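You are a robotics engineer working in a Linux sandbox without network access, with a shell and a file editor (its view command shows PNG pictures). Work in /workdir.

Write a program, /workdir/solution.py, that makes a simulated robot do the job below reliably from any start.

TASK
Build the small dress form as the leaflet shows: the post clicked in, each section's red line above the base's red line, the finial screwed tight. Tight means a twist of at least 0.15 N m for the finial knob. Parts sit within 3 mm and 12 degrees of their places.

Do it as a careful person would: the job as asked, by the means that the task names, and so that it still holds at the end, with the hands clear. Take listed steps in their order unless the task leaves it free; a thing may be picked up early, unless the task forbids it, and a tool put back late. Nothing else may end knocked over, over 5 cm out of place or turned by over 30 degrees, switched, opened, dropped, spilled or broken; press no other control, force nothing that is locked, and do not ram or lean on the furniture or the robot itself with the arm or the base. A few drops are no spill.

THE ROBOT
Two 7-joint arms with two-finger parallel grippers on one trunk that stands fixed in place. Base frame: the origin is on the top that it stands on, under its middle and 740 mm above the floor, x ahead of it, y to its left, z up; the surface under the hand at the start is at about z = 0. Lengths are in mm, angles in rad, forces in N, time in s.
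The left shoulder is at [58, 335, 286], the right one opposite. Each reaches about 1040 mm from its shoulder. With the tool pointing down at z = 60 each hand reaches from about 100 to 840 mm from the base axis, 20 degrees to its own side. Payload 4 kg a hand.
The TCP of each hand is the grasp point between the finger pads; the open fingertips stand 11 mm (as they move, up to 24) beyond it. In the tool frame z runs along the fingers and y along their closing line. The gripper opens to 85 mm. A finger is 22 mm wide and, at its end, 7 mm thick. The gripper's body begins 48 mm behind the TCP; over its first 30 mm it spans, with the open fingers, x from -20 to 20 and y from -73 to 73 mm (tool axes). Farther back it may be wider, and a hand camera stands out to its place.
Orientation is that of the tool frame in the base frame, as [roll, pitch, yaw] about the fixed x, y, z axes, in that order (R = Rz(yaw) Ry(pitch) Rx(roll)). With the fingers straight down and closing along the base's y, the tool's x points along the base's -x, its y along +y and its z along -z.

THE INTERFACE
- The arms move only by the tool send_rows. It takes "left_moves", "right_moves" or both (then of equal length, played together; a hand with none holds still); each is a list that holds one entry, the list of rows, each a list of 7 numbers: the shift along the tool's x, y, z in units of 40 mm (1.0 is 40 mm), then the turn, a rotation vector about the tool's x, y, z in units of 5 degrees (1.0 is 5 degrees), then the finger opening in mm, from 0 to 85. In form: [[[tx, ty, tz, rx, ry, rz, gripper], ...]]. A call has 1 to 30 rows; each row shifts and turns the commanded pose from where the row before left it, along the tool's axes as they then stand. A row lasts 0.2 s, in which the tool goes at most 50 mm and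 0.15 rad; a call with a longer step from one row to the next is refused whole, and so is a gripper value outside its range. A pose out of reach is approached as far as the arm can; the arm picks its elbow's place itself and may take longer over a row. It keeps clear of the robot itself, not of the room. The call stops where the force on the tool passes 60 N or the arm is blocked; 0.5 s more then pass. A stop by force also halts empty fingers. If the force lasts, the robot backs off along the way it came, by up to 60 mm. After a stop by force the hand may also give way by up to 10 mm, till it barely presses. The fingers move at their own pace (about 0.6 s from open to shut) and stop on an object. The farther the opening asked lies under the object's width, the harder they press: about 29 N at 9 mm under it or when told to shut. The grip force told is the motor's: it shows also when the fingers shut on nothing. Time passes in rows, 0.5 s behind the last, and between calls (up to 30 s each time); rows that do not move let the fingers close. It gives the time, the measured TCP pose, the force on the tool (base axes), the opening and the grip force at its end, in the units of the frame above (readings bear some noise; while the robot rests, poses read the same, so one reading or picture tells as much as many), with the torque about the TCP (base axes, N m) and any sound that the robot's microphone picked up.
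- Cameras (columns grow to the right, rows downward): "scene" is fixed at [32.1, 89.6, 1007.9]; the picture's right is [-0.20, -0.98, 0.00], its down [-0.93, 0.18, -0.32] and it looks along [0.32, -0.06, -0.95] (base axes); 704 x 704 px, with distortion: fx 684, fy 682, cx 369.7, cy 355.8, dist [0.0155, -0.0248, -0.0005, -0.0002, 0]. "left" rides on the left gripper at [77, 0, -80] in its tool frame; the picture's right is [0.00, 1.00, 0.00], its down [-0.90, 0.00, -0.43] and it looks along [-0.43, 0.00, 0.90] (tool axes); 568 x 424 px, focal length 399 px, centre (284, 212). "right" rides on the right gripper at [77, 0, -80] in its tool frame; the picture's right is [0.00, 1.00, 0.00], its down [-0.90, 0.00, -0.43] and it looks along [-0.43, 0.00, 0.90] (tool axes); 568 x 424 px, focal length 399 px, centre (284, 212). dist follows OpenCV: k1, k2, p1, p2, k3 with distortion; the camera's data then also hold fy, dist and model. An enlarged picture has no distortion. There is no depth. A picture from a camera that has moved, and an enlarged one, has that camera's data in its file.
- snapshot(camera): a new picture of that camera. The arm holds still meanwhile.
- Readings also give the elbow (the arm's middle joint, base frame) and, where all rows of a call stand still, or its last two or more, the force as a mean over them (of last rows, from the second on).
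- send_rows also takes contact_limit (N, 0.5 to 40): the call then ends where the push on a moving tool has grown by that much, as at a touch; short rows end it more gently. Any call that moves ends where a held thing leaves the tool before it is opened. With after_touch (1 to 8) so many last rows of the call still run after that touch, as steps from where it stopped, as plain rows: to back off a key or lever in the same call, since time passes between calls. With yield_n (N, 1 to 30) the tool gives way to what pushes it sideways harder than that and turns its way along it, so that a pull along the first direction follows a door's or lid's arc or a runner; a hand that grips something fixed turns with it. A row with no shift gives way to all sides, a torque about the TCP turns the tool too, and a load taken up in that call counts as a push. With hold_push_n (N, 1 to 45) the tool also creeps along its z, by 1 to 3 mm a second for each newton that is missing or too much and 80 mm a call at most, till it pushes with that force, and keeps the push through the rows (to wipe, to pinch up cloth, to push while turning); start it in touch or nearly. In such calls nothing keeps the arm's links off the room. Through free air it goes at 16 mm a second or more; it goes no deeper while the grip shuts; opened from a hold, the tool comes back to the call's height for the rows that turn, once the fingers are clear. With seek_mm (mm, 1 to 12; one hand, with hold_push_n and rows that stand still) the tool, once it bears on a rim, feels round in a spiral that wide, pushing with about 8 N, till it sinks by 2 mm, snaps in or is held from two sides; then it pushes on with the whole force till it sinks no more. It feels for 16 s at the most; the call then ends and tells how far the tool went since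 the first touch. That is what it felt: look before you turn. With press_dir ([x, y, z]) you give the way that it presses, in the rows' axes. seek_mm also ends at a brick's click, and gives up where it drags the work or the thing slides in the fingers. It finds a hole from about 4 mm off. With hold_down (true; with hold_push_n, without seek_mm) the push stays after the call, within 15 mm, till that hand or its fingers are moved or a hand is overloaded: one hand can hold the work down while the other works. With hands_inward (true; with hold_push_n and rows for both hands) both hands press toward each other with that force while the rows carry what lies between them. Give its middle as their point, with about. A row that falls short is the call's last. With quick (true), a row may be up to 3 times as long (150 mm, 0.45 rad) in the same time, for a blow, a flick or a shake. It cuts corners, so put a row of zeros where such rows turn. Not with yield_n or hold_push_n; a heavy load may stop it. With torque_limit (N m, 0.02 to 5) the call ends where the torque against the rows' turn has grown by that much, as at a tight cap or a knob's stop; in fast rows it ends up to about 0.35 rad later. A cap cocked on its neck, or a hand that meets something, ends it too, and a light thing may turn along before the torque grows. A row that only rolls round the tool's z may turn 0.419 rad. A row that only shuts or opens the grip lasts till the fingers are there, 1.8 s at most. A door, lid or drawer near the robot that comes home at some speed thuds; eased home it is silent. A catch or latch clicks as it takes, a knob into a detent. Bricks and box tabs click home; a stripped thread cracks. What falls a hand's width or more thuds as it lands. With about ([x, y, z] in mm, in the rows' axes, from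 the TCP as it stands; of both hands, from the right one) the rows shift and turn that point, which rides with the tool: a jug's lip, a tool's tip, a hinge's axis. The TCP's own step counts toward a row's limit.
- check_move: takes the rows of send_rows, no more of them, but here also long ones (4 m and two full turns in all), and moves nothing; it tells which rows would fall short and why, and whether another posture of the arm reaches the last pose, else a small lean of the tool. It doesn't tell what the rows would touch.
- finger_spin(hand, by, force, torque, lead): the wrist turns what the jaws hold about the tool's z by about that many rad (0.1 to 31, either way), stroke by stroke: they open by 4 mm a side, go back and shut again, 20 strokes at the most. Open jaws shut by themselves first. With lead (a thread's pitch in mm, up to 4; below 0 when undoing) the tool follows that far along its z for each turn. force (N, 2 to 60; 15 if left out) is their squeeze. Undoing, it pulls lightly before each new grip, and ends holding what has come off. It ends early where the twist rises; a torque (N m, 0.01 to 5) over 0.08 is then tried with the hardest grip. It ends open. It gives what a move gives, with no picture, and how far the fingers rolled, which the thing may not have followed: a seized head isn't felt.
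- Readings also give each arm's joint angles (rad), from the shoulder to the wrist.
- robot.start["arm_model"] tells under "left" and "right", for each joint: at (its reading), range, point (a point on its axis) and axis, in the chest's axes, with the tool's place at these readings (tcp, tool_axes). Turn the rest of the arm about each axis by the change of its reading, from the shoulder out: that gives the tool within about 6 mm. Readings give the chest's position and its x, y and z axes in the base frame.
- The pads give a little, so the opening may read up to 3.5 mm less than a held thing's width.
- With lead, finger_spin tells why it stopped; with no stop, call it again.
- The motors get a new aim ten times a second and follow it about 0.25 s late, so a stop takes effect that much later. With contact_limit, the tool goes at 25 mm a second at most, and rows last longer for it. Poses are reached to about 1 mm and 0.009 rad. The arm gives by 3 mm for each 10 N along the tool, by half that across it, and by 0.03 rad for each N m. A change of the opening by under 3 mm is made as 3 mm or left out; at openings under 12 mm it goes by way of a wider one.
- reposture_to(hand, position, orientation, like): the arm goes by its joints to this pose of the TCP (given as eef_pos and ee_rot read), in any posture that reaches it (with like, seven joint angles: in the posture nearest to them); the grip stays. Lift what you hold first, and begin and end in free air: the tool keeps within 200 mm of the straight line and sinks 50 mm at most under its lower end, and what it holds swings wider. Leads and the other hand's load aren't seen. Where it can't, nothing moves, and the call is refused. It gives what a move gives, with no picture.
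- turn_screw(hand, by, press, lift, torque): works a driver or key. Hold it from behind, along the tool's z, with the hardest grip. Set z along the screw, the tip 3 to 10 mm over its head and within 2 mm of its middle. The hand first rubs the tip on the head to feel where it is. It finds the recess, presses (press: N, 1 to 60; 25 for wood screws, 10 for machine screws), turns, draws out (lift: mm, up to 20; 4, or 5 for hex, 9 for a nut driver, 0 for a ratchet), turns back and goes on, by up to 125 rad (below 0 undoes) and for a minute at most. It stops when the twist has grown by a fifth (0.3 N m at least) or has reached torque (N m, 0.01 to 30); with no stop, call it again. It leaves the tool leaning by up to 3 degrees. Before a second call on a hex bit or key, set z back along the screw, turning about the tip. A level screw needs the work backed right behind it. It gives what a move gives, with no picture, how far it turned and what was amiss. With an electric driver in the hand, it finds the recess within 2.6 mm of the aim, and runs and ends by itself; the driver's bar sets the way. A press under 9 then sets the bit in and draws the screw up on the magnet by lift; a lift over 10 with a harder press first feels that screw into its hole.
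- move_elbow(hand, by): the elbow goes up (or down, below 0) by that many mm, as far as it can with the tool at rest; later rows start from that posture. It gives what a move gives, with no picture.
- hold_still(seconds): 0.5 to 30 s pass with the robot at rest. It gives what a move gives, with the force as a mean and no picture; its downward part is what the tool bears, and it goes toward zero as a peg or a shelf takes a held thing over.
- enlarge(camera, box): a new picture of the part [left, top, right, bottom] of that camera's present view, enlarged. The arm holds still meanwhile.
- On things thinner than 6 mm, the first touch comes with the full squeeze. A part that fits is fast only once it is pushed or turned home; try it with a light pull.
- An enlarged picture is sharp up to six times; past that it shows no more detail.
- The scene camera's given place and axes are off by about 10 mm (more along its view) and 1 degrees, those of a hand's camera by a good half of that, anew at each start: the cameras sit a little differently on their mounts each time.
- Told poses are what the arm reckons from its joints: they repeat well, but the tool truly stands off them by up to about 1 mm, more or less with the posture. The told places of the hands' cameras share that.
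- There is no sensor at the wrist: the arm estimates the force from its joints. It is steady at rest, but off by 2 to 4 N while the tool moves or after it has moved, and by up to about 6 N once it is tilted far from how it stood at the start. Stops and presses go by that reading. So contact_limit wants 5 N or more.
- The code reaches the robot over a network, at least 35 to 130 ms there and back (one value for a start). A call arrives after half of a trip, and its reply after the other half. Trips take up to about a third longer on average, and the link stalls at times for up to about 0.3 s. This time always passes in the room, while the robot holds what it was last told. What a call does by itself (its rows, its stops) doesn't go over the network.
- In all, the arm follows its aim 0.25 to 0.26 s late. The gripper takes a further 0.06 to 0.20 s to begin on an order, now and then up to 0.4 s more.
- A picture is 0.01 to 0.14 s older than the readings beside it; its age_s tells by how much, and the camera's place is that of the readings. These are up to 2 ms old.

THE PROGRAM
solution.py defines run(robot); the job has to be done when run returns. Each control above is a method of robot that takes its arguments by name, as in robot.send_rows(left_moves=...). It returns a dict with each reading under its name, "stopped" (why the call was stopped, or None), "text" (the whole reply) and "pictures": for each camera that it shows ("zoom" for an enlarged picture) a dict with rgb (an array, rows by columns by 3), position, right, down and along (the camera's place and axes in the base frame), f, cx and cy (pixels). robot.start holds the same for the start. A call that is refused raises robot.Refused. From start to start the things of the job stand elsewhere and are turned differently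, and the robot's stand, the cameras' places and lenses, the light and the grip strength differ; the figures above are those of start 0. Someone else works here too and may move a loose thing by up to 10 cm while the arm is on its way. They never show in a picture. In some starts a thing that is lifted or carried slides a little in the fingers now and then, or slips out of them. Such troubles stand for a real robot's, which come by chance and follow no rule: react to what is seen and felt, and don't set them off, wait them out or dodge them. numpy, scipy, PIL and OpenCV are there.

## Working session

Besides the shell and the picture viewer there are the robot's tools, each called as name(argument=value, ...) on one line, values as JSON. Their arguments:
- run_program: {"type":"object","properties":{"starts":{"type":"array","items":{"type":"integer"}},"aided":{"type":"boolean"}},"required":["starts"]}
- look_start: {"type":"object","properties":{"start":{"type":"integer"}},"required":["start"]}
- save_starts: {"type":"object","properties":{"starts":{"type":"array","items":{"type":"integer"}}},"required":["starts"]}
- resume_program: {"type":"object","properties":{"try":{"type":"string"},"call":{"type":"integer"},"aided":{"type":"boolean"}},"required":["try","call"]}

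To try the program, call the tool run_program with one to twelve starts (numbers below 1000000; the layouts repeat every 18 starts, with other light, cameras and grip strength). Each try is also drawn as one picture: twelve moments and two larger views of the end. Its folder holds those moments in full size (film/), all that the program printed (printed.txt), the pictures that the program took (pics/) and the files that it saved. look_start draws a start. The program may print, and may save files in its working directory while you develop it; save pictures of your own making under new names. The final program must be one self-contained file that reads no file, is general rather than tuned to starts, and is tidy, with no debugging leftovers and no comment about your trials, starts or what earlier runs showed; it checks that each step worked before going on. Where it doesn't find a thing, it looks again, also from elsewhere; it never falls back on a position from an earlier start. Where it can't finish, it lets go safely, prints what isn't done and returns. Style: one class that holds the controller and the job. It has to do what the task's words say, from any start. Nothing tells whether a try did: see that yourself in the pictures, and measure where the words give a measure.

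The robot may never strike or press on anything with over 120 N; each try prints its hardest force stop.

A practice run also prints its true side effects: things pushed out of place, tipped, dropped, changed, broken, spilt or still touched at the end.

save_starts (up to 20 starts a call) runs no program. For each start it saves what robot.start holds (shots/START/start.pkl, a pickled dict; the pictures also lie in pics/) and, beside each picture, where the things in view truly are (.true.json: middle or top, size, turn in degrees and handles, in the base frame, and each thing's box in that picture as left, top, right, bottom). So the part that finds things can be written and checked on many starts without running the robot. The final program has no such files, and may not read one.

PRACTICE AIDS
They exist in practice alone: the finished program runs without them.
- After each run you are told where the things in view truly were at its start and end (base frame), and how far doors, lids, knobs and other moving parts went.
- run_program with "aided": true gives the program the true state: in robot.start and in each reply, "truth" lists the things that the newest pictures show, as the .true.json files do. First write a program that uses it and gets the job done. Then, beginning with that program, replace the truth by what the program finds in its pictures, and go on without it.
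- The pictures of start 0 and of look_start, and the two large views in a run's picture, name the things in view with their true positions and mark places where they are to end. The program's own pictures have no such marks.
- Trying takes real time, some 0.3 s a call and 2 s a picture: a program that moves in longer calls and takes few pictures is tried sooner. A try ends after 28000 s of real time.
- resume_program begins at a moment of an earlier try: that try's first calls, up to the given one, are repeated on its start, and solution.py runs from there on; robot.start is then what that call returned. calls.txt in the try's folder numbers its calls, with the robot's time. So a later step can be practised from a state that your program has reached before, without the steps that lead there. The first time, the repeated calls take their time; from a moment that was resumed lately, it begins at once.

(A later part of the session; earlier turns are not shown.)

```bash
cd /workdir && cat d_look.py && cat tw.py e8.py
```

```text
    # Looking

    def view(self, point, yaw, lean, distance):
        """The tool pose from which the camera looks at a point."""
        tool = leaning(yaw, lean)
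        camera = tool @ LENS
        return frame(tool[:3, :3], point - camera[:3, 2] * distance - camera[:3, 3])

    def face(self, hand, point, yaw, lean, distance):
        """Aims the camera at a point, from about the direction given."""
        ways = np.array(list(itertools.product((0, -20, 20, -45, 45, -75, 75), (0, -10, 10))))
        goals = [self.view(point, yaw + more, lean + up, distance) for more, up in ways]
        return self.go_to_any(hand, goals, np.abs(ways) @ (0.04, 0.1))

    def park(self, hand):
        if abs(self.aim[hand][1, 3]) < 440 or self.aim[hand][2, 3] < 400:
            self.go_to_any(hand, [leaning(-yaw * SIDE[hand], 0, (250, 470 * SIDE[hand], 430)) for yaw in (0, 60, 120)])

    def look(self, hand, point=None, radius=None):
        """A picture with the material of each pixel."""
        shot = self.picture(hand, point, radius)
        if hand not in self.table:
            self.table[hand] = table_colour(shot)
        shot.labels = np.where(unmasked(shot), materials(shot, self.table[hand]), UNSEEN)
        shot.labels[[0, -1]] = shot.labels[:, [0, -1]] = UNSEEN
        return shot

    def map_room(self, shots):
        """Places the leaflet, which leans back from its lower edge, and keeps the arms off the walls round it."""
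        sheets = []
        for shot in shots:
            areas = ndimage.label(ndimage.binary_opening(np.isin(shot.labels, (PAPER, STEEL)), np.ones((7, 7))))[0]
            white = np.bincount(areas.ravel(), (shot.labels == PAPER).ravel()) > 1500
            paper = rays(shot, np.argwhere(white[areas] & (areas > 0))[:, ::-1], 0)
            paper = paper[(paper[:, 0] > 280) & (np.abs(paper[:, 1]) < 420)]
            if len(paper) > 1000:
                turned = {angle: carry(spun(-angle), paper) for angle in range(-12, 13)}
                edges = {angle: points[points[:, 0] < np.percentile(points[:, 0], 0.2) + 15] for angle, points in turned.items()}
                angle = max(edges, key=lambda angle: len(edges[angle]))
                x, y, _ = edges[angle].T
                sheet = sheet_points((np.percentile(x, 10) - 4, y.min() - 8, 0), (0, np.ptp(y) + 16, 0), (135, 0, 265), 10)
                sheets.append(carry(spun(angle), sheet))
        if not sheets:
            raise Unfinished("the leaflet is not in sight")
        leaflet = np.vstack(sheets)
        self.room = np.vstack([leaflet, sheet_points((leaflet[:, 0].mean() + 120, -900, 0), (0, 1800, 0), (0, 0, 1000), 20),
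                               sheet_points((-100, min(leaflet[:, 1].min() - 400, -600), 0), (1000, 0, 0), (0, 0, 1000), 20)])

    def map_ground(self, shots):
        """Adds what the pictures show of the boards and of the cloth that lies about."""
        cells = np.dstack([*(np.indices(GRID_SHAPE) * CELL + GRID[:, None, None]), np.full(GRID_SHAPE, 5.0)])
        for shot in shots:
            self.sightings += [labels_at(shot, cells) == material for material in (TABLE, WOOD)]
        nearest = ndimage.distance_transform_edt(self.sightings.sum(0) == 0, return_distances=False, return_indices=True)
        board = ndimage.binary_opening((self.sightings[1] > self.sightings[0])[tuple(nearest)], np.ones((9, 9)))
        self.floor = BOARD * ndimage.binary_dilation(board, np.ones((5, 5)))
        space = np.array([cells[::5, ::5] + UP * height for height in (5, 35, 65, 95)])
        seen = np.array([labels_at(shot, space) for shot in shots])
        cloth = (seen == BLUE).any(0) & np.isin(seen, (BLUE, STEEL, BLACK, UNSEEN)).all(0) & ((seen != UNSEEN).sum(0) > 1)
        self.room = np.vstack([self.room, space[np.logical_and.accumulate(ndimage.binary_opening(cloth, np.ones((1, 3, 3))))]])

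    def loose(self):
        return [name for name in ORDER if name not in self.built]

    def covers(self, name):
        """The other parts of the form, which may hide some of this one, in its own frame."""
        return [(other, inv(self.poses[name]) @ self.poses[other]) for other in ("base", *self.built) if other != name]

    def place(self, name, pose):
        """Notes where a part is. The base stands level, and what is built on it goes along."""
        if name == "base":
            pose = frame(at=pose[:3, 3] * [1, 1, 0]) @ spun(np.degrees(np.arctan2(pose[1, 0], pose[0, 0])))
            self.poses.update({other: pose @ relative for other, relative in self.covers(name)})
        self.poses[name] = pose

    def calibrate(self, hand):
        """Finds how the camera sits on the hand, from views of the base all round; tells whether they agree."""
        middle, views = carry(self.poses["base"], 20 * UP), []
        for yaw, lean, distance in ((150, 25, 400), (150, 0, 270), (90, 0, 270), (30, 0, 270), (-30, 0, 270), (-60, -20, 300)):
            if self.face(hand, middle, -SIDE[hand] * yaw, lean, distance):
                shot = self.picture(hand, middle, 100)
                pose, score = fit("base", self.poses["base"], [shot], (15, 15, 15, 2, 2, 5), (16, 10, 6, 3, 2, 1.2, 1))
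                if score > 0.42:
                    views.append((shot.tool @ LENS, inv(shot.camera) @ pose @ lift(20)))
        if len(views) < 4:
            return False

        def misses(x):
            base = inv(frame(turn(UP * x[8]) @ self.poses["base"][:3, :3], (x[6], x[7], 20)))
            gaps = np.array([untwist(base @ told @ twist(x[:6]) @ seen) for told, seen in views])
            return np.concatenate([(gaps * [1, 1, 0.5, 50, 50, 100]).ravel(), x[:6] * np.repeat([0.05, 25], 3)])

        answer = least_squares(misses, [0] * 6 + [*middle[:2], 0], loss="soft_l1", f_scale=0.5)
        self.mounts[hand] = twist(answer.x[:6])
        self.place("base", frame(turn(UP * answer.x[8]) @ self.poses["base"][:3, :3], (*answer.x[6:8], 0)))
        return np.sort(np.abs(answer.fun[:-6]).reshape(-1, 6).max(1))[-2] < 2.5

    def survey(self, middle, yaw, names):
        """Looks at the table round `middle` from above and from two sides, and tells which of the parts it finds."""
        hand = HANDS[int(middle[1] < 0)]
        self.park(OTHER[hand])
        if not self.face(hand, np.array([*middle[:2], 0.0]), yaw, 25, 620):
            return []
        wide = [self.look(hand)]
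        tree, marks = self.obstacles(hand, *(ORDER if "base" in names else self.loose()), "base"), []
        for kind in ([name for name in kind if name in names] for kind in KINDS):
            for name in kind:
                for place in places(name, wide[0], tree, len(kind) + 1):
                    if all(mark.kind != kind or norm(mark.place - place) > SHAPES[name].span for mark in marks):
                        radius = 1.1 * SHAPES[name].span + 22
                        marks.append(SimpleNamespace(kind=kind, place=place, radius=radius, shots=[self.look(hand, place, radius)]))
        if marks and "base" not in names:
            for side in (90 * SIDE[hand], -90 * SIDE[hand]):
                if self.face(hand, np.mean([mark.place for mark in marks], 0), side, -10, 480):
                    wide.append(self.look(hand))
                    for mark in marks:
                        if labels_at(wide[-1], mark.place) != UNSEEN:
                            mark.shots.append(self.look(hand, mark.place, mark.radius))
            self.map_ground(wide)
        covers = self.covers("base") if "base" in names else []
        results = [(*recognise(name, mark.place, mark.shots, covers), name) for mark in marks for name in mark.kind]
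        found = {}
        for score, pose, name in sorted(results, key=lambda result: -result[0]):
            at = carry(pose, SHAPES[name].middle)
            if score > (0.36 if name == "post" else 0.42) and name not in found and at[2] < 75 and all(norm(at - other) > 20 for other in found.values()):
                lowest = carry(pose, SHAPES[name].skin)[:, 2].min()
                sunk = BOARD * (lowest > BOARD / 2) - lowest
                found[name] = at
                self.place(name, lift(sunk * (abs(sunk) < 4 and name != "post")) @ pose)
        return list(found)

    def search(self, wanted, near=None):
        """Looks over the table, first round `near`, until it has seen the wanted parts; tells whether it has."""
        wanted = set(wanted)
        stations = [((x, side * y), side * yaw) for x, y, yaw in ((310, 240, 0), (260, 380, -60), (400, 330, 0), (270, 60, -90))
                    for side in (1, -1)]
        if near is not None:
            near = np.clip(near[:2], (260, -420), (420, 420))
            stations = [(near, 0), (near, -90 * np.sign(near[1])), *sorted(stations, key=lambda station: norm(near - station[0]))]
        for middle, yaw in stations:
            names = [name for kind in KINDS if wanted & set(kind) for name in kind if name not in self.built]
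            wanted -= set(self.survey(middle, yaw, names))
            if not wanted:
                return True
        return False

    def get_bearings(self):
        """Maps the room, finds the base, calibrates both cameras on it and finds the other parts."""
        for hand in HANDS:
            self.glide(hand, lift(max(0, 420 - self.aim[hand][2, 3])) @ self.aim[hand])
        self.room = np.vstack([sheet_points((570, -900, 0), (0, 1800, 0), (0, 0, 1000), 20),
                               sheet_points((0, -900, 280), (0, 1800, 0), (600, 0, 0), 20)])
        shots = []
        for hand in HANDS:
            self.park(OTHER[hand])
            self.face(hand, np.array([330, 200 * SIDE[hand], 0]), 0, 25, 620)
            shots.append(self.look(hand))
        self.map_room(shots)
        if not self.search(["base"], np.array([300, -10])):
            raise Unfinished("the base is nowhere to be seen")
        for hand in HANDS[::-1]:
            self.park(OTHER[hand])
            if not self.calibrate(hand):
                self.search(["base"], self.poses["base"][:3, 3])
                self.calibrate(hand)
        for hand, shot in zip(HANDS, shots):
            shot.camera = shot.camera @ self.mounts[hand]
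        self.map_room(shots)
        found = self.survey((310, 240), 0, SECTIONS) + self.survey((310, -240), 0, ("post", "disc", "finial"))
        if set(ORDER) - set(found):
            self.search(set(ORDER) - set(found), np.array([260, 380 if set(SECTIONS) - set(found) else -380]))
        if "post" in self.poses:
            cradle = carry(self.poses["post"], list(itertools.product((-14, 0, 14), [0], (35, 122, 200))))
            self.room = np.vstack([self.room, cradle[cradle[:, 2] > 22], cradle[cradle[:, 2] > 22] - 10 * UP])

import pickle, time
np.set_printoptions(precision=2,suppress=True,linewidth=200)
NAMES={'dress form base':'base','form post':'post','neck disc':'disc','finial knob':'finial',**{n+' section':n for n in SECTIONS}}
def true_pose(name,t):
    R=spun(t['yaw'])
    if name=='post' and t['tilt']>45: R=R@spun(90,(1,0,0))
    if name=='finial' and t['tilt']>45: R=R@spun(t['tilt'],(0,1,0))
    return frame(at=t['centre'])@R@lift(-SHAPES[name].height/2)
def true_world(b,T):
    b.poses={NAMES[n]:true_pose(NAMES[n],t) for n,t in T.items() if n in NAMES}
    xy=np.moveaxis(np.indices(GRID_SHAPE),0,-1)*CELL+GRID; room=[]
    for n,t in T.items():
        if 'board' in n:
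            l=(xy-t['centre'][:2])@spun(t['yaw'])[:2,:2]; b.floor[(np.abs(l)<np.array(t['size'][:2])/2+4).all(-1)]=9
        if 'leaflet' in n:
            u,s=np.meshgrid(np.linspace(-210,210,43),np.linspace(0,1,30)); 
            room.append(carry(frame(at=[*t['centre'][:2],0])@spun(t['yaw']),np.column_stack([u.ravel(),-96.5+135*s.ravel(),265*s.ravel()])))
            y,z=np.meshgrid(np.arange(-900,900,20),np.arange(0,1000,20)); room.append(np.column_stack([y.ravel()*0+t['centre'][0]+93,y.ravel(),z.ravel()]))
        if 'shorts' in n:
            c=np.array(t['corners'],float); u,v=[a.ravel()[:,None] for a in np.meshgrid(*[np.linspace(0,1,20)]*2)]
            p=(c[0]*(1-u)+c[1]*u)*(1-v)+(c[3]*(1-u)+c[2]*u)*v
            room+=[p*[1,1,0]+UP*z for z in (20,60,100)]
    x,z=np.meshgrid(np.arange(-100,900,20),np.arange(0,1000,20)); room.append(np.column_stack([x.ravel(),x.ravel()*0+T['post parts board']['centre'][1]-445,z.ravel()]))
    b.room=np.vstack(room)

TR=[]
def say(*a): TR.append(' '.join(str(x) for x in a))
def extra(r): return [l.replace("the force on the tool changed by as much as was asked; the commanded pose now lies on the row's line, as far along as the tool got",'contact')[:260] for l in r['text'].split('\n') if l and not any(l.startswith(k) for k in('chest','left_','right_','time_s','left joints','right joints','truth','head pan','stops so far'))]
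def brief(b,h,tag=''):
    r=b.state; say(' ',tag,'t',r['time_s'],h,r[h+'_eef_pos'],'F',r[h+'_force'],'w',r[h+'_width'],r[h+'_finger_force'],'q',r[h+'_joint angles'])
def draw(name,pose,shot,covers=()):
    im=np.ascontiguousarray(shot.rgb).copy()
    tc=inv(shot.camera)@pose; P,_,K=outline(SHAPES[name],inv(tc)[:3,3],covers); L=carry(tc,P)
    for uv,kind in zip(pixels(shot,L[L[:,2]>20]),K[L[:,2]>20]):
        if np.abs(uv).max()<3000: cv2.circle(im,tuple(int(round(x*16)) for x in uv),14,[(0,255,255),(0,255,0),(255,255,0),(255,0,255)][kind],-1,cv2.LINE_AA,4)
    return im
def sheet(ims,out,cols=3):
    from PIL import Image
    ims=[cv2.resize(i,(ims[0].shape[1],ims[0].shape[0])) for i in ims]; ims+=[ims[0]*0]*(-len(ims)%cols)
    Image.fromarray(np.vstack([np.hstack(ims[i:i+cols]) for i in range(0,len(ims),cols)])).save(out)
def desc(p):
    yaw=np.degrees(np.arctan2(p[0,1],-p[1,1])); R=(spun(-yaw)@p); return f'y{yaw:.0f} L{np.degrees(np.arctan2(R[0,2],-R[2,2])):.0f} {p[:3,3].round()}'
def pd(name,p): return f"{carry(p,UP*SHAPES[name].height/2).round(1)} tilt {np.degrees(np.arccos(np.clip(p[2,2],-1,1))):.1f} yaw {np.degrees(np.arctan2(p[1,0],p[0,0])):.1f}"
def deg(p): return untwist(p)*[1,1,1,57.3,57.3,57.3]
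LOG=[]
def log(tag,name,pose,shot,score,covers=()):
    im=draw(name,pose,shot,covers); cv2.putText(im,f'{len(LOG)} {tag} {score:.2f}',(5,26),0,.9,(255,255,0),2); LOG.append(cv2.resize(im,(426,318),interpolation=cv2.INTER_AREA))
def flush():
    for i in range(0,len(LOG),12): sheet(LOG[i:i+12],f'log{i//12}.png',4)
    open('trace.txt','w').write('\n'.join(TR)+'\n')
def dump(b): return {k:v for k,v in vars(b).items() if k not in('robot','state','links','chest')}
def save(b,f='state.pkl'): pickle.dump(dump(b),open(f,'wb'))
def load_shot(path,width,mount=np.eye(4)):
    import json
    from PIL import Image
    j=json.load(open(path+'.json')); axes=Rotation.from_matrix(np.column_stack([j['right'],j['down'],j['along']])).as_matrix(); told=frame(axes,j['position'])
    return SimpleNamespace(rgb=np.array(Image.open(path+'.png').convert('RGB')),tool=told@inv(LENS),camera=told@mount,f=j['f'],cache={},centre=np.array([j['cx'],j['cy']])-.5,width=width)
class Spy:
    def __init__(s,r): s.r=r; s.start=r.start; s.Refused=r.Refused; s.n=0; s.T={t['name']:t for t in r.start.get('truth',[])}; s.t=0
    def __getattr__(s,k):
        def f(**kw):
            s.n+=1
            try: r=getattr(s.r,k)(**kw)
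            except s.Refused as e: say('     ! refused',k,str(e)[:200]); raise
            s.t=r.get('time_s',s.t); x=extra(r) if k not in('snapshot','enlarge') else []
            if x or r.get('stopped'): say('     !',s.n,s.t,k,x or r['stopped'])
            for t in r.get('truth',[]): s.T[t['name']]=t
            return r
        return f
def trace(*names):
    for n in names:
        def w(s,*a,_f=getattr(DressFormBuilder,n),_n=n,**k):
            show=lambda x: x if isinstance(x,(str,int,float,list,tuple,bool,np.bool_)) or x is None else x.round() if getattr(x,'ndim',0)==1 else '.'
            say(f'[{s.robot.n} t{s.robot.t:.0f}]',_n,*map(show,a)); r=_f(s,*a,**k)
            if r is not None: say('   ->',_n,show(r))
            return r
        setattr(DressFormBuilder,n,w)
_rec=recognise
def recognise(name,place,shots,covers=()):
    s,p=_rec(name,place,shots,covers)
    if s>.33: say('    rec',name,len(shots),round(s,2),pd(name,p))
    return s,p
def data(n):
    import glob
    return pickle.load(open(glob.glob(f'/workdir/runs/*_start{n}/data.pkl')[0],'rb'))
COLS=np.array([(0,110,0),(255,200,150),(150,150,0),(220,100,40),(120,0,120),(255,230,0),(255,0,0),(0,0,0),(0,200,255),(230,230,230),(0,0,255),(90,90,90)],np.uint8)
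def plot(b,T=None):
    im=np.dstack([b.floor*12+60*(b.sightings.sum(0)>0)]*3).astype(np.uint8); px=lambda p:((np.atleast_2d(p)[:,:2]-GRID)/CELL).round().astype(int).clip(0,np.array(GRID_SHAPE)-1).T
    im[tuple(px(b.room))]=(80,160,255)
    for n,p in b.poses.items(): im[tuple(px(carry(p,SHAPES[n].skin)))]=COLS[SHAPES[n].paint]
    im=np.ascontiguousarray(im)
    for n,t in (T or {}).items():
        if 'size' in t and ('board' in n or 'leaflet' in n):
            c=carry(frame(at=t['centre'])@spun(t['yaw']),np.array([(1,1,0),(1,-1,0),(-1,-1,0),(-1,1,0)])*t['size']/2); cv2.polylines(im,[px(c).T[:,::-1].astype(np.int32)],True,(0,255,0),1)
        if 'corners' in t: cv2.polylines(im,[px(np.array(t['corners'])).T[:,::-1].astype(np.int32)],True,(0,255,0),1)
    return im[50:420,90:810][::-1,::-1]
def boot(robot,n,st):
    r=Spy(robot); r.start={**pickle.load(open(f'/workdir/shots/{n%18}/start.pkl','rb')),**robot.start}
    b=DressFormBuilder(r); vars(b).update(pickle.load(open('/workdir/runs/'+st,'rb'))); return r,b
trace('survey','search','take','bring','set_down','click_post','thread','screw','locate','recover','put_back','install','spin','line_up')
D=DressFormBuilder
_fit=fit; QUIET=[0]
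def note_fit(who,name,pose,p,s,shots,covers=()):
    m=frame(at=SHAPES[name].middle); say('    fit',len(LOG),who,name,len(shots),f'{s:.2f}',deg(inv(pose@m)@p@m),pd(name,p))
    for sh in (shots if who in('line_up','locate','hold_in') else shots[-1:]): log(who,name,p,sh,s,covers)
LAST={}
def fit(name,pose,shots,slack,reaches,covers=(),leeway=.5):
    import sys
    p,s=_fit(name,pose,shots,slack,reaches,covers,leeway); who=sys._getframe(1).f_code.co_name
    if who=='measure': who=sys._getframe(2).f_code.co_name
    LAST[id(p)]=(s,p)
    if who not in('settle','<listcomp>','<genexpr>','calibrate','hold_in') and not(who=='take' and len(shots) in(1,3) and s>.4): note_fit(who,name,pose,p,s,shots,covers)
    return p,s
def wrap(n,after):
    f=getattr(D,n)
    def w(s,*a,**k):
        r=f(s,*a,**k); after(s,r,*a,**k); return r
    setattr(D,n,w)
def tru(s,name):
    return [(t['centre'],t['yaw'],t['tilt']) for k,t in s.robot.T.items() if NAMES.get(k)==name]
_hi=D.hold_in
def hi(s,shots):
    p0=s.carried()
    try: _hi(s,shots)
    except Mishap: note_fit('hold_in',s.held.name,p0,p0,0,shots); raise
    note_fit('hold_in',s.held.name,p0,s.carried(),_fit(s.held.name,s.carried(),shots,[.01]*6,(1,))[1],shots)
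D.hold_in=hi
wrap('plan',lambda s,r,name,sh:say('  plan',r[0],desc(grips(name)[r[1]].pose),'w',round(grips(name)[r[1]].width,1),None if r[2] is None else pd(name,r[2])))
wrap('jaws',lambda s,r,h,o:s.state[h+'_finger_force']>.5 and say('    jaws',round(o,1),r,s.state[h+'_finger_force']))
wrap('press',lambda s,r,*a,**k:say('    press',a,k,s.carried()[:3,3],round(s.height(),1),s.state[s.held.hand+'_force']))
wrap('steer',lambda s,r,p,*a:say('    steer',r,p[:3,3],(s.carried()[:3,3]-p[:3,3]).round(1),s.state[s.held.hand+'_force']))
_rel=D.release
def rel(s,pose): say('    release',s.carried()[:3,3],s.state[s.held.hand+'_force']); _rel(s,pose)
D.release=rel
_ins=D.install
def ins(s,name):
    save(s,f'state_{name}.pkl'); _ins(s,name); say('TRUE',name,tru(s,name),'want',pd(name,s.seat(name)))
D.install=ins
NM=[0]
def print(*a):
    say('PRINT',*a); NM[0]+=1
    if NM[0]>10: raise RuntimeError('too many')
def run(robot):
    import traceback
    r=Spy(robot); b=DressFormBuilder(r); t0=time.process_time()
    try: b.build()
    except Exception: say(traceback.format_exc())
    finally: say('END calls',r.n,'t',r.t,'cpu',round(time.process_time()-t0),b.built); save(b); flush()

_fw=D.find_way
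def fw(s,h,g,c):
    t0=time.process_time(); r=_fw(s,h,g,c); dt=time.process_time()-t0
    if dt>3 or r[0] is None or len(r[1])>4: say('    way',h,len(g),r[0],r[1] and len(r[1]),round(dt,1))
    return r
D.find_way=fw
```

```bash
cd /workdir && cat e_job.py
```

```text
    def close_up(self, hand, name, pose):
        shape = SHAPES[name]
        return self.picture(hand, carry(pose, shape.middle), 1.15 * shape.span + 8)

    def stereo(self, hand, point, radius):
        """Two pictures of a place, from either side of where the hand stands."""
        start, shots = self.aim[hand], []
        for side in (-20, 20):
            self.glide(hand, start @ frame(at=(0, side, 0)), 14)
            shots.append(self.picture(hand, point, radius))
        return shots

    def watch(self, hand, point, radius):
        """Two pictures of a place, from directions far apart that the other arm does not block."""
        goals = np.array([self.view(point, yaw, lean, 320) for yaw in range(0, 360, 20) for lean in (-40, -25, 70, 85)])
        eyes = (goals @ LENS)[:, :3, 3]
        gaps = cKDTree(self.arm_points(OTHER[hand])).query(np.linspace(point, eyes, 25)[5:])[0].min(0)
        bearings = unit(eyes[:, :2] - point[:2])
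        alike, first, shots = 12 * (bearings @ bearings.T) ** 4, None, []
        for _ in range(2):
            cost, q = self.rate_poses(hand, goals)
            cost += np.maximum(45 - gaps[:, None], 0) / 5
            first = self.travel(hand, goals, cost + (alike[first] if shots else (alike + cost.min(1)).min(1))[:, None], q)
            if first is None:
                raise Mishap("there is no view of it")
            shots.append(self.picture(hand, point, radius))
        return shots

    def measure(self, name, pose, shots, doubt, covers=()):
        """Fits a part's pose to pictures, starting `doubt` mm or so from it."""
        swing = min(15, 70 * doubt / SHAPES[name].span)
        reaches = [reach for reach in (12, 8, 5, 3, 2, 1.5, 1, 1) if reach <= 2 * doubt]
        return fit(name, pose, shots, (doubt, doubt, doubt, swing, swing, 1.5 * doubt), reaches, covers)

    # Planning

    def seat(self, name):
        """Where a part sits in the finished form."""
        below = ORDER[1:ORDER.index(name)]
        return self.poses["base"] @ lift(SOCKET_FLOOR + COLLAR * (name != "post") + sum(SHAPES[part].height for part in below))

    def entry(self, name):
        """How far over its seat a part is clear of what it goes into or onto."""
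        return (SOCKET_RIM if name == "post" else SOCKET_FLOOR + SHAPES["post"].height) - self.seat(name)[2, 3]

    def rate_grips(self, hand, name, choice, places, rise, taking, caution=0):
        """Costs and postures for each grip at each place, to take the part up there or to put it down."""
        routes = np.array([[[lift(rise) @ tool, lift(rise / 2) @ tool, tool, tool @ lift(-BACK_OFF)]
                            for tool in places @ grip.pose] for grip in choice])
        return self.rate(hand, self.obstacles(hand, name), routes[:, :, ::-1] if taking else routes,
                         [(grip.width, grip.gape) for grip in choice], caution)

    def free_places(self, name, near):
        """For some free spots, the nearest first: the poses in which a part may be let go there, and which of them fit."""
        shape, tree = SHAPES[name], self.obstacles("left", name)
        size = int(2 * (shape.radii.max() + 10) / CELL)
        flat = ndimage.maximum_filter(self.floor, size) == ndimage.minimum_filter(self.floor, size)
        cells = np.argwhere((flat & (self.sightings.sum(0) > 0))[::8, ::8]) * 8
        spots = np.column_stack([cells * CELL + GRID, self.floor[tuple(cells.T)]])
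        spots = spots[(np.abs(spots[:, :2] - (340, 0)) < (180, 450)).all(1)]
        spots = spots[tree.query(spots + 20 * UP)[0] > np.clip(shape.span + 25, 50, 80)]
        chosen = []
        for spot in spots[np.argsort(norm(spots - near, axis=1))]:
            if len(chosen) < 10 and all(norm(spot - other[:3, 3]) > 100 for other in chosen):
                chosen.append(frame(at=spot))
        places = np.reshape(chosen, (-1, 1, 4, 4)) @ layings(name)[0]
        return places, self.hand_gap(tree, lift(6) @ places, part_balls(name)) > 10

    def plan(self, name, shunned):
        """The next leg for a part: hand, grip, and where to set it down for a new grip (None: onto the form).

        It weighs all chains of grips and resting places, and rates a grip at a spot once the best chain uses it.
        """
        pose, choice, (lying, states, risks, tilted) = self.poses[name], grips(name), layings(name)
        holds, (places, fits) = list(itertools.product(HANDS, range(len(choice)))), self.free_places(name, pose[:3, 3])
        effort = np.array([2 + choice[i].cost + 2 * shunned.count((hand, i)) for hand, i in holds])
        take, put = (np.hstack([self.rate_grips(hand, name, choice, place @ SYMMETRY[name], *manner)[0].min((1, 2)) for hand in HANDS])
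                     for place, *manner in ((pose, 60, True), (self.seat(name), self.entry(name) + HOVER, False, 3)))
        put[[choice[i].pose[2, 2] > (-0.99 if name == "finial" else 0) for _, i in holds]] = np.inf
        low = np.array([[(carry(lying @ grip.pose, balls[:, :3])[..., 2] - balls[:, 3]).min(1) < 1
                         for balls in (hand_balls(round(grip.width)), hand_balls(round(grip.gape)))] for grip in choice]).any(1)
        table = np.where(np.tile(low, (2, 1))[:, None] | ~fits | self.begun(name, pose), np.inf, 0)
        unrated = np.ones((*table.shape[:2], 1))
        firsts, detours = np.unique(states, return_index=True)[1], norm((places - pose)[..., :3, 3], axis=2) / 400
        for attempt in range(400):
            laying = table + unrated * (0.6 + attempt / 50)
            lifting, finish = np.where(tilted, np.inf, laying), put + effort
            for _ in range(3):
                onward = np.minimum.reduceat((lifting + finish[:, None, None]).min(0), firsts, axis=1)[:, states] + risks + detours
                finish = np.minimum(put, (laying + onward).min((1, 2), initial=np.inf)) + effort
            first = hold = np.argmin(take + finish)
            if np.isinf(take[first] + finish[first]):
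                break
            stops, links = [], []
            while finish[hold] < put[hold] + effort[hold]:
                spot, k = np.unravel_index(np.argmin(laying[hold] + onward), onward.shape)
                links.append((hold, spot))
                hold = np.argmin(lifting[:, spot, states == states[k]].min(1) + finish)
                links.append((hold, spot))
                stops.append(places[spot, k])
            links = [link for link in links if unrated[link]]
            if not links:
                return *holds[first], stops[0] if stops else None
            for hold, spot in links:
                (hand, i), some = holds[hold], np.isfinite(table[hold, spot])
                if unrated[hold, spot]:
                    table[hold, spot, some] = self.rate_grips(hand, name, [choice[i]], places[spot, some], 60, False, 3)[0][0].min(1)
                unrated[hold, spot] = 0
        raise Mishap("no hand can get at it")

    # Handling

    def nudge(self, hand, goal, stride, limit):
        """Glides on through a passing rise of force, but not against a lasting one; tells whether it got there."""
        if self.glide(hand, goal, stride, contact_limit=limit):
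            return True
        self.glide(hand, frame(at=3 * unit(self.aim[hand][:3, 3] - goal[:3, 3])) @ self.aim[hand], 3)
        return self.glide(hand, goal, stride, contact_limit=limit)

    def take(self, hand, name, grip):
        """Closes the fingers on a part, looking at it again on the way in."""
        pose, shape = self.poses[name], SHAPES[name]
        covers = self.covers(name) if self.begun(name, pose) else []
        (cost,), (q,) = self.rate_grips(hand, name, [grip], pose @ SYMMETRY[name], 60, True)
        self.busy = hand
        self.jaws(hand, grip.gape)
        way = self.travel(hand, pose @ SYMMETRY[name] @ grip.pose @ lift(-BACK_OFF), cost, q)
        if way is None:
            raise Mishap("the way to it is barred")
        pose = pose @ SYMMETRY[name][way]
        shots = self.stereo(hand, carry(pose, shape.middle), 1.15 * shape.span + 12)
        for back, doubt in ((30, 4), (0, 2), (0, 1.5)):
            pose, score = self.measure(name, pose, shots, doubt, covers)
            if score < 0.3 or norm(carry(pose, shape.middle) - carry(self.poses[name], shape.middle)) > 12:
                raise Mishap("it is no longer where it was")
            if back and not self.glide(hand, pose @ grip.pose @ lift(-BACK_OFF), 14):
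                raise Mishap("it is out of reach")
            if not self.nudge(hand, pose @ grip.pose @ lift(-back), 5, 10):
                raise Mishap("something is in the fingers' way")
            if doubt > 1.5:
                shots.append(self.close_up(hand, name, pose))
                if self.measure(name, pose, shots[-1:], 2, covers)[1] < 0.25:
                    raise Mishap("it is no longer where it was")
        width = self.jaws(hand, 0)
        if not -9 < width - grip.width < 4:
            raise Mishap("the fingers did not close on it")
        if name in SECTIONS:
            self.jaws(hand, width - EASE)
        self.held = SimpleNamespace(hand=hand, name=name, grip=grip, width=width, origin=pose, pose=inv(self.aim[hand]) @ pose)
        del self.poses[name]

    def carried(self):
        return self.aim[self.held.hand] @ self.held.pose

    def hold_in(self, shots):
        """Measures how the held part sits between the pads, where it may have slid or swung."""
        held, tool = self.held, self.aim[self.held.hand]
        pose, score = self.measure(held.name, self.carried(), shots, 4)
        if score < 0.5:
            slides = [frame(at=(x, 0, z)) @ spun(angle, (0, 1, 0))
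                      for x, z in ((0, 0), (-8, 0), (8, 0), (0, 8)) for angle in (-12, 0, 12)]
            fits = [self.measure(held.name, tool @ slide @ held.pose, shots, 4) for slide in slides]
            pose, score = max([(pose, score + 0.03), *fits], key=lambda result: result[1])
        if score < 0.22:
            raise Mishap("it does not sit in the fingers as it should")
        held.pose = inv(tool) @ pose

    def check_hold(self):
        """Looks at the held part with the same hand's camera, which tells only the larger slides."""
        shots = [self.close_up(self.held.hand, self.held.name, self.carried())]
        if self.measure(self.held.name, self.carried(), shots, 2)[1] < 0.4:
            self.hold_in(shots)

    def hoist(self):
        held = self.held
        rise = self.entry(held.name) + HOVER - self.height() if self.begun(held.name, held.origin) else 60
        self.glide(held.hand, lift(rise) @ self.aim[held.hand], 10)
        self.check_hold()

    def bring(self, places, rise, costs=0.0):
        """Carries the held part to `rise` over the easiest of the places, and tells which that is."""
        held = self.held
        grip = SimpleNamespace(pose=inv(held.pose), width=held.grip.width, gape=held.grip.gape)
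        for spare, caution in ((1.5, 0), (8, -2)):
            (cost,), (q,) = self.rate_grips(held.hand, held.name, [grip], lift(spare) @ places, rise - spare, False, caution)
            way = self.travel(held.hand, lift(rise) @ places @ grip.pose, cost + np.reshape(costs, (-1, 1)), q)
            if way is not None:
                return places[way]
        raise Mishap("the way on is barred")

    def steer(self, pose, stride, limit):
        """Moves the held part straight to a pose; tells whether it got there without touching."""
        return self.nudge(self.held.hand, pose @ inv(self.held.pose), stride, limit)

    def release(self, pose):
        """Lets go of the held part, which is taken to be in this pose."""
        held = self.held
        self.poses[held.name], self.held = pose, None
        self.withdraw(held.hand, held.grip.gape)

    def withdraw(self, hand, gape):
        """Opens the fingers and backs them off what is near, unless that leads toward something."""
        self.jaws(hand, gape)
        tools = self.aim[hand] @ np.array([lift(0), lift(-BACK_OFF)])
        before, after = self.hand_gap(self.obstacles(hand), tools, hand_balls(round(gape)))
        if after > min(before, 0):
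            self.glide(hand, tools[1], 12)

    def set_down(self, place):
        """Lowers the held part onto a place on the table or a board, and lets go."""
        if self.steer(lift(5) @ place, 5, 8):
            self.steer(lift(-5) @ place, 0.8, 5)
        self.release(place)

    def put_back(self):
        """Sets the held part down on a free spot, upright if it can be, or else where it came from."""
        held = self.held
        self.park(OTHER[held.hand])
        places, fits = (values[:5] for values in self.free_places(held.name, self.carried()[:3, 3]))
        places = np.vstack([[held.origin], places[fits]])
        costs = np.hstack([np.inf if self.begun(held.name, held.origin) else 0, (2 * fits + layings(held.name)[2])[fits]])
        steep = (places @ inv(held.pose))[:, 2, 2] < -0.1
        self.set_down(self.bring(places[steep], 60, costs[steep]))

    # The steps of the leaflet

    def height(self):
        """How far the held part is over its seat."""
        return (self.carried() - self.seat(self.held.name))[2, 3]

    def lower(self, height, stride, limit):
        """Moves the held part straight down to a height over its seat; tells whether it is there."""
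        if self.height() > height:
            self.steer(lift(height - self.height()) @ self.carried(), stride, limit)
        return self.height() < height + 1

    def press(self, force, **options):
        """Pushes the held part straight down."""
        hand = self.held.hand
        self.rest(hand, 3, hold_push_n=force, press_dir=(-self.aim[hand][2, :3]).tolist(), **options)
        self.aim[hand] = frame(self.aim[hand][:3, :3], self.state[hand + "_eef_pos"])

    def watch_foot(self, hand, name, pose):
        shape = SHAPES[name]
        return self.watch(hand, carry(pose, UP * min(shape.height / 4, 15)), min(2.4 * shape.span, 75))

    def line_up(self, turned):
        """Brings the held part to just over its entry, by what the free hand's camera shows of it and of the form."""
        held = self.held
        anchor, entry = "base" if held.name == "post" else "post", self.entry(held.name)
        for _ in range(3):
            shots = self.watch_foot(OTHER[held.hand], held.name, lift(-10) @ self.carried())
            found, score = fit(anchor, self.poses[anchor], shots, (4, 4, 1, 0.05, 0.05, 0.3), (8, 5, 3, 2, 1.5, 1, 1),
                               self.covers(anchor))
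            if score < 0.25:
                raise Mishap(f"the {anchor} is no longer where it was")
            self.place("base", found @ inv(self.poses[anchor]) @ self.poses["base"])
            self.hold_in(shots)
            goal = lift(entry + HOVER) @ self.seat(held.name) @ turned
            near = shift(held.name, self.carried(), goal) < 7
            self.park(OTHER[held.hand])
            self.steer(goal, 5, 10)
            if near:
                return self.lower(entry + 3, 3, 8)
        raise Mishap("it cannot be lined up")

    def click_post(self):
        """Feels the held post into the base and pushes until it clicks; tells whether it did."""
        self.clicked = False
        if not self.lower(6, 1.5, 7):
            self.press(15, seek_mm=3)
        for force in (30, 42):
            if self.height() < 10 and not self.clicked:
                self.press(force)
        return self.clicked

    def thread(self):
        """Lowers the held part over the post until it rests on its seat; tells whether it did."""
        hand, engaged = self.held.hand, max(2, self.entry(self.held.name) - STUD - 4)
        for _ in range(4):
            if self.lower(engaged, 1.5, 6) and self.lower(5, 4, 12):
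                self.glide(hand, lift(-3 - self.height()) @ self.aim[hand], 1, contact_limit=7)
                return True
            self.press(8, seek_mm=3)
        return False

    def spin(self, hand, by, torque):
        reply = self.note(self.robot.finger_spin(hand=hand, by=by, force=15, lead=1.0, torque=torque))
        return "rose to the torque" in reply["text"]

    def screw(self):
        """Sets the held finial on the stud and turns it until it is tight; tells whether it found the stud."""
        held = self.held
        self.lower(2, 0.7, 5)
        if self.height() > 8.5:
            self.press(8, seek_mm=3)
        if self.height() > 8.5:
            return False
        self.held = None
        self.tight = any(self.spin(held.hand, 25, 0.21) for _ in range(5))
        self.spin(held.hand, 3, 0.3)
        return True

    def mount(self):
        """Puts the held part on the form and lets go of it."""
        held = self.held
        step = {"post": self.click_post, "finial": self.screw}.get(held.name, self.thread)
        hover = self.entry(held.name) + HOVER
        if not (self.begun(held.name, held.origin) and step()):
            self.hoist()
            turned = inv(self.seat(held.name)) @ self.bring(self.seat(held.name) @ SYMMETRY[held.name], hover)
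            for _ in range(3):
                self.line_up(turned)
                if step():
                    break
                self.glide(held.hand, lift(hover - self.height()) @ self.aim[held.hand], 5)
            else:
                raise Mishap("it does not go into its place")
        self.held = held
        self.release(self.seat(held.name))

    def begun(self, name, pose):
        """Whether a part in this pose is on the form, however loosely."""
        off = inv(self.seat(name)) @ pose
        return norm(off[:2, 3]) < 8 and off[2, 2] > 0.9 and off[2, 3] > -5

    def done(self, name):
        off = inv(self.seat(name)) @ self.poses[name]
        return (self.begun(name, self.poses[name]) and off[2, 3] < 3 and (name not in SECTIONS or off[0, 0] > 0.985)
                and {"post": self.clicked, "finial": self.tight}.get(name, True))

    def locate(self, name):
        """Finds where a part has got to: on its seat, caught on the stud, or somewhere on the table."""
        near = self.poses.get(name, self.aim[self.busy])[:3, 3]
        self.park(self.busy)
        for height in (0, self.entry(name) - STUD)[:1 + (name in SECTIONS)]:
            self.poses[name] = start = lift(height) @ self.seat(name)
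            shots = self.watch_foot(OTHER[self.busy], name, start)
            for guess in (start, lift(5) @ start, *(start @ spun(angle) for angle in (-20, 20) if height)):
                self.poses[name], score = self.measure(name, guess, shots, 4, self.covers(name))
                if score > 0.3 and self.begun(name, self.poses[name]):
                    return
        del self.poses[name]
        if not self.search([name], near):
            raise Mishap("it is nowhere to be seen")

    def recover(self, name):
        """Empties the hand, gets it clear, and finds the base and the part anew."""
        if self.held:
            self.put_back()
        else:
            self.withdraw(self.busy, self.opening[self.busy] or 45)
        base = self.poses["base"]
        if not self.search(["base"], base[:3, 3]):
            raise Mishap("the base is nowhere to be seen")
        if norm((self.poses["base"] - base)[:3, 3]) < 5:
            self.place("base", base)
        self.locate(name)

    def advance(self, name, shunned):
        """Takes a part one leg on: onto the form, or to a place on the table where it gets a new grip."""
        for hand in HANDS:
            self.park(hand)
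        hand, choice, place = self.plan(name, shunned)
        shunned.append((hand, choice))
        self.take(hand, name, grips(name)[choice])
        if place is None:
            self.mount()
            self.locate(name)
            return
        self.hoist()
        self.bring(place[None], 60)
        self.check_hold()
        self.set_down(place)
        shunned.pop()
        if place[2, 2] < 0.99 and not self.search([name], place[:3, 3]):
            raise Mishap("it is nowhere to be seen")

    def install(self, name):
        """Works at a part until it is seen to be in its place."""
        shunned, mishaps, astray = [], [], name not in self.poses
        for _ in range(30):
            try:
                self.recover(name) if astray else self.advance(name, shunned)
                astray = False
            except (Mishap, self.robot.Refused) as mishap:
                mishaps.append(str(mishap))
                if mishaps.count(mishaps[-1]) > 5:
                    raise Unfinished(f"{name}: {mishap}") from None
                print(f"{name}: {mishap}; trying again")
                astray = True
            if not astray and self.done(name):
                self.poses[name] = self.seat(name)
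                self.built.append(name)
                return
        raise Unfinished(f"the {name} would not go on")

    def let_go(self):
        """Frees the hand that holds a part: on a free spot, or else on whatever lies right under it."""
        with contextlib.suppress(Mishap, self.robot.Refused):
            self.put_back()
        if self.held:
            with contextlib.suppress(Mishap):
                self.steer(lift(-self.carried()[2, 3] - 50) @ self.carried(), 4, 6)
                self.release(self.carried())

    def build(self):
        try:
            self.get_bearings()
            for name in ORDER:
                self.install(name)
            print("The dress form is built.")
        except (Unfinished, self.robot.Refused) as error:
            print(f"Stopped, since {error}. Not in place: {', '.join(self.loose())}.")
            if self.held:
                self.let_go()
        for hand in HANDS:
            self.park(hand)
```

```bash
cd /workdir && cat f14.py && cat ksim.py && cat g4.py g1.py g3.py; ls runs | tail -20; ls runs/033_start7
```

```text
class Fake:
    def __init__(s,n): s.start=pickle.load(open(f'shots/{n}/start.pkl','rb'))
def offline(n,st):
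    b=DressFormBuilder(Fake(n)); vars(b).update(pickle.load(open(st,'rb')))
    for h in HANDS:
        g=leaning(-60*SIDE[h],0,(250,470*SIDE[h],430)); c,q=b.reach(h,cKDTree(STAND),g[None,None],0); b.state=dict(b.state); b.state[h+"_joint angles"]=q[0,c.argmin()]; b.aim[h]=g
    return b
b=offline(2,'runs/028_start2/state_bust.pkl')
h,i,pl=b.plan('bust',[]); g=grips('bust')[i]; print(h,desc(g.pose))
c,q=b.rate_grips(h,'bust',[g],b.seat('bust')[None],b.entry('bust')+20,False); print(c,q)
q=q[0]
for z in (130,110,90,50,0):
    q,_=b.solve(h,q,(lift(z)@b.seat('bust')@g.pose)[None],8); t,p,_=b.chain(h,q); print(z,q,p[0,[1,3,5]].round().tolist(),b.arm_gap(h,b.obstacles(h,'bust'),q))
import json,glob,sys
def truth(n):
    T={}
    for f in glob.glob(f'shots/{n}/pics/*.true.json'):
        j=json.load(open(f)); j=j if isinstance(j,list) else j.get('things',j)
        for t in j: T[t['name']]=t
    return T
class Ref(Exception): pass
class KRobot:
    Refused=Ref
    def __init__(s,n):
        s.start=pickle.load(open(f'shots/{n}/start.pkl','rb')); s.q={h:np.array(s.start[h+'_joint angles']) for h in HANDS}; s.w={h:85. for h in HANDS}; s.f={h:0 for h in HANDS}; s.n=0; s.t=0; s.short=0; s.path=0
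    def tool(s,h): return s.b.chain(h,s.q[h][None])[0][0]
    def reply(s,stopped=None,text=''):
        r=dict(stopped=stopped,text=text,time_s=0); s.n+=1
        for h in HANDS:
            t=s.tool(h); r.update({h+'_eef_pos':t[:3,3],h+'_ee_rot':Rotation.from_matrix(t[:3,:3]).as_euler('xyz'),h+'_joint angles':s.q[h],h+'_width':s.w[h],h+'_finger_force':20,h+'_force':0})
        return r
    def reposture_to(s,hand,position,like,orientation):
        q,ok=s.b.solve(hand,np.array([like]),frame(Rotation.from_euler('xyz',orientation).as_matrix(),position)[None],8)
        if not ok[0]: raise Ref()
        s.path+=np.abs(q[0]-s.q[hand]).sum(); s.q[hand]=q[0]; return s.reply()
    def send_rows(s,**k):
        h='left' if 'left_moves' in k else 'right'; rows=k[h+'_moves'][0]; t=s.tool(h); lo,hi=s.b.links[h]['range'].T
        for r in rows:
            t=t@twist(np.r_[np.array(r[:3])*40,np.radians(r[3:6])*5])
            if any(r[:6]):
                q,ok=s.b.solve(h,s.q[h][None],t[None],5)
                if not ok[0] or (q<lo).any() or (q>hi).any(): s.short+=1; say('   SHORT',q[0]); return s.reply('short')
                s.q[h]=q[0]
            s.w[h]=max(r[6],s.f[h])
        return s.reply()
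class K(DressFormBuilder):
    maxlegs=20
    def picture(s,hand,point=None,radius=None): return None
    def measure(s,name,pose,shots,doubt,covers=()):
        if s.held: return s.carried(),.8
        t=s.world[name]; t=min(t@SYMMETRY[name],key=lambda p:shift(name,p,pose))
        return (t,.8) if shift(name,t,pose)<10 else (pose,.1)
    def take(s,hand,name,grip):
        s.robot.f[hand]=grip.width-2; super().take(hand,name,grip); s.legs+=1
        a=s.rng.normal(size=6)*[1,.5,1,.01,.03,.01]; s.held.pose=frame(at=(0,0,15))@twist(a)@frame(at=(0,0,-15))@s.held.pose
    def release(s,pose):
        if s.begun(s.held.name,pose): return super().release(pose)
        n,p=s.held.name,s.carried(); turns,hs=rests(n); c=carry(p,SHAPES[n].middle)
        up=turns[:,2,:3]; k=(up@(p@SYMMETRY[n])[:,2,:3].T).max(1).argmax()
        if p[2,2]>.6 and n!='post': k=up[:,2].argmax()
        p=max(p@SYMMETRY[n],key=lambda p:p[2,:3]@up[k]); v=p[:3,:3]@up[k]; R=turn(unit(np.cross(v,UP))*np.arccos(np.clip(v[2],-1,1)))
        fl=s.floor[tuple(((c[:2]-GRID)/CELL).astype(int))]
        s.world[n]=frame(at=(*c[:2],fl+hs[k]))@frame(R@p[:3,:3])@frame(at=-SHAPES[n].middle); super().release(pose)
    def search(s,wanted,near=None):
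        for n in wanted:
            if n!='base': s.poses[n]=s.world[n]
        return True
    def down(s):
        ok=s.lower(0,5,5); s.clicked=s.tight=True
        if ok: s.world[s.held.name]=s.seat(s.held.name)
        return ok
    click_post=thread=screw=down
    def plan(s,name,sh):
        t0=time.process_time(); r=super().plan(name,sh);
        if s.legs>s.maxlegs: raise Unfinished('too many legs')
        say('  plan',name,r[0],desc(grips(name)[r[1]].pose),None if r[2] is None else pd(name,r[2]),'cpu',round(time.process_time()-t0)); return r
    def bring(s,places,rise,costs=0.):
        try: return super().bring(places,rise,costs)
        except Mishap:
            held=s.held; h=held.hand; tree=s.obstacles(h,held.name)
            for tag,pose in (('nominal',held.grip.pose),('actual',inv(held.pose))):
                tool=places[0]@pose; route=np.array([lift(rise)@tool,lift(rise/2)@tool,tool,tool@lift(-BACK_OFF)])
                c,q=s.reach(h,tree,route[None],0); say('   ',tag,'gaps',s.hand_gap(tree,route,hand_balls(round(held.grip.gape))),'reach',c.min(),q[0,c.argmin()],[s.reach(h,tree,t[None,None],0)[0].min().round(2) for t in route])
            raise
    def find_way(s,h,g,c):
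        t0=time.process_time(); r=super().find_way(h,g,c); dt=time.process_time()-t0
        if dt>2 or r[0] is None or len(r[1])>3: say('    way',sys._getframe(2).f_code.co_name,len(g),r[0],r[1] and len(r[1]),round(dt,1))
        return r
fit=lambda name,pose,*a,**k:(pose,.8)
_print=print; MS=[]
def print(*a): say('PRINT',*a); MS.append(a[0].replace('; trying again',''))
def world(n,seed=0):
    r=KRobot(n); b=K(r); r.b=b; b.rng=np.random.default_rng(seed*100+n); b.legs=0; b.state=r.reply(); b.aim={h:r.tool(h) for h in HANDS}
    T=truth(n); true_world(b,T); b.sightings[0]=1
    pb=frame(at=[*T['post parts board']['centre'][:2],0])
    for name in ORDER:
        if name not in b.poses: b.poses[name]=drop(b,name,pb[:3,3] if name in('disc','finial') else T['torso parts board']['centre'],120)
        else:
            p=b.poses[name]; pts=carry(p,SHAPES[name].skin)
            if name!='post': b.poses[name]=lift(np.max(b.floor[tuple(((pts[:,:2]-GRID)/CELL).astype(int).T)]-pts[:,2]))@p
    cradle=carry(b.poses['post'],list(itertools.product((-14,0,14),[0],(35,122,200)))); b.room=np.vstack([b.room,cradle[cradle[:,2]>22],cradle[cradle[:,2]>22]-10*UP])
    return r,b
def drop(b,name,near,spread,rest=None):
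    turns,hs=rests(name); tree=b.obstacles('left',name)
    while True:
        k=b.rng.integers(len(hs)) if rest is None else rest; xy=np.array(near[:2])+b.rng.uniform(-spread,spread,2)
        if not(80<xy[0]<640): continue
        p=frame(at=(*xy,hs[k]+b.floor[tuple(((xy-GRID)/CELL).astype(int))]))@spun(b.rng.uniform(0,360))@turns[k]; pts=carry(p,SHAPES[name].skin)
        if tree.query(pts)[0].min()>8 and norm(pts[:,:2]-b.poses['base'][:2,3],axis=1).min()>76 and pts[:,0].max()<b.room[b.room[:,2]>900,0].max()-10: return p
def go(r,b,names,tag):
    TR.clear(); MS.clear(); t0=time.process_time(); b.world=dict(b.poses); res='ok'
    try:
        for name in names: b.install(name)
    except Unfinished as e: res='FAIL '+str(e)
    _print(tag,res,'legs',b.legs,'calls',r.n,'path',round(r.path),'short',r.short,'cpu',round(time.process_time()-t0),MS,flush=True)
    open(f'v/k_{tag.split()[0]}.txt','w').write('\n'.join(TR)+'\n')
exec(open('ksim.py').read())
for a in map(int,sys.argv[1:]):
    n=(a*5)%18; name=ORDER[a%7]; r,b=world(n,a)
    for o in ORDER[:a%7]: b.poses[o]=b.seat(o); b.built.append(o)
    u=b.rng.random(); near=u*carry(b.poses[name],SHAPES[name].middle)+(1-u)*b.poses['base'][:3,3]
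    b.poses[name]=P=drop(b,name,near,130); _print(a,name,pd(name,P),'low',carry(P,SHAPES[name].skin)[:,2].min())
    for h in HANDS: b.park(h)
    tree=b.obstacles('right',name); out=[]
    for g in grips(name):
        tools=P@SYMMETRY[name]@g.pose; gap=np.min([b.hand_gap(tree,tools,hand_balls(round(w))) for w in (g.width,g.gape)],0)
        k=gap.argmax(); out.append((gap[k],desc(tools[k]),desc(g.pose),[b.rate_grips(h,name,[g],P@SYMMETRY[name],60,True)[0].min().round(1) for h in HANDS]))
    for o in sorted(out,key=lambda o:-o[0])[:5]: _print('   ',round(o[0],1),*o[1:3],*o[3])
    from PIL import Image
    Image.fromarray(plot(b)).save(f'v/m{a}.png')
exec(open('ksim.py').read())
for n in map(int,sys.argv[1:]):
    r,b=world(n); go(r,b,ORDER,str(n))
exec(open('ksim.py').read())
K.maxlegs=7
for a in range(int(sys.argv[1]),int(sys.argv[2]),int(sys.argv[3])):
    n=(a*5)%18; name=ORDER[a%7]; r,b=world(n,a)
    for o in ORDER[:a%7]: b.poses[o]=b.seat(o); b.built.append(o)
    u=b.rng.random(); near=u*carry(b.poses[name],SHAPES[name].middle)+(1-u)*b.poses['base'][:3,3]
    b.poses[name]=drop(b,name,near,130); d=pd(name,b.poses[name])
    go(r,b,[name],f'd{a} L{n} {name} {d}')
027_start1
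027_start2
027_start4
028_start1
028_start2
029_start2
030_start0
030_start1
030_start3
030_start5
031_start3
032_start3
033_start10
033_start11
033_start2
033_start4
033_start6
033_start7
033_start8
033_start9
calls.txt
film
film.png
log0.png
log1.png
log2.png
log3.png
log4.png
log5.png
log6.png
pics
printed.txt
solution.py
state.pkl
state_hip.pkl
state_post.pkl
state_waist.pkl
trace.txt
```

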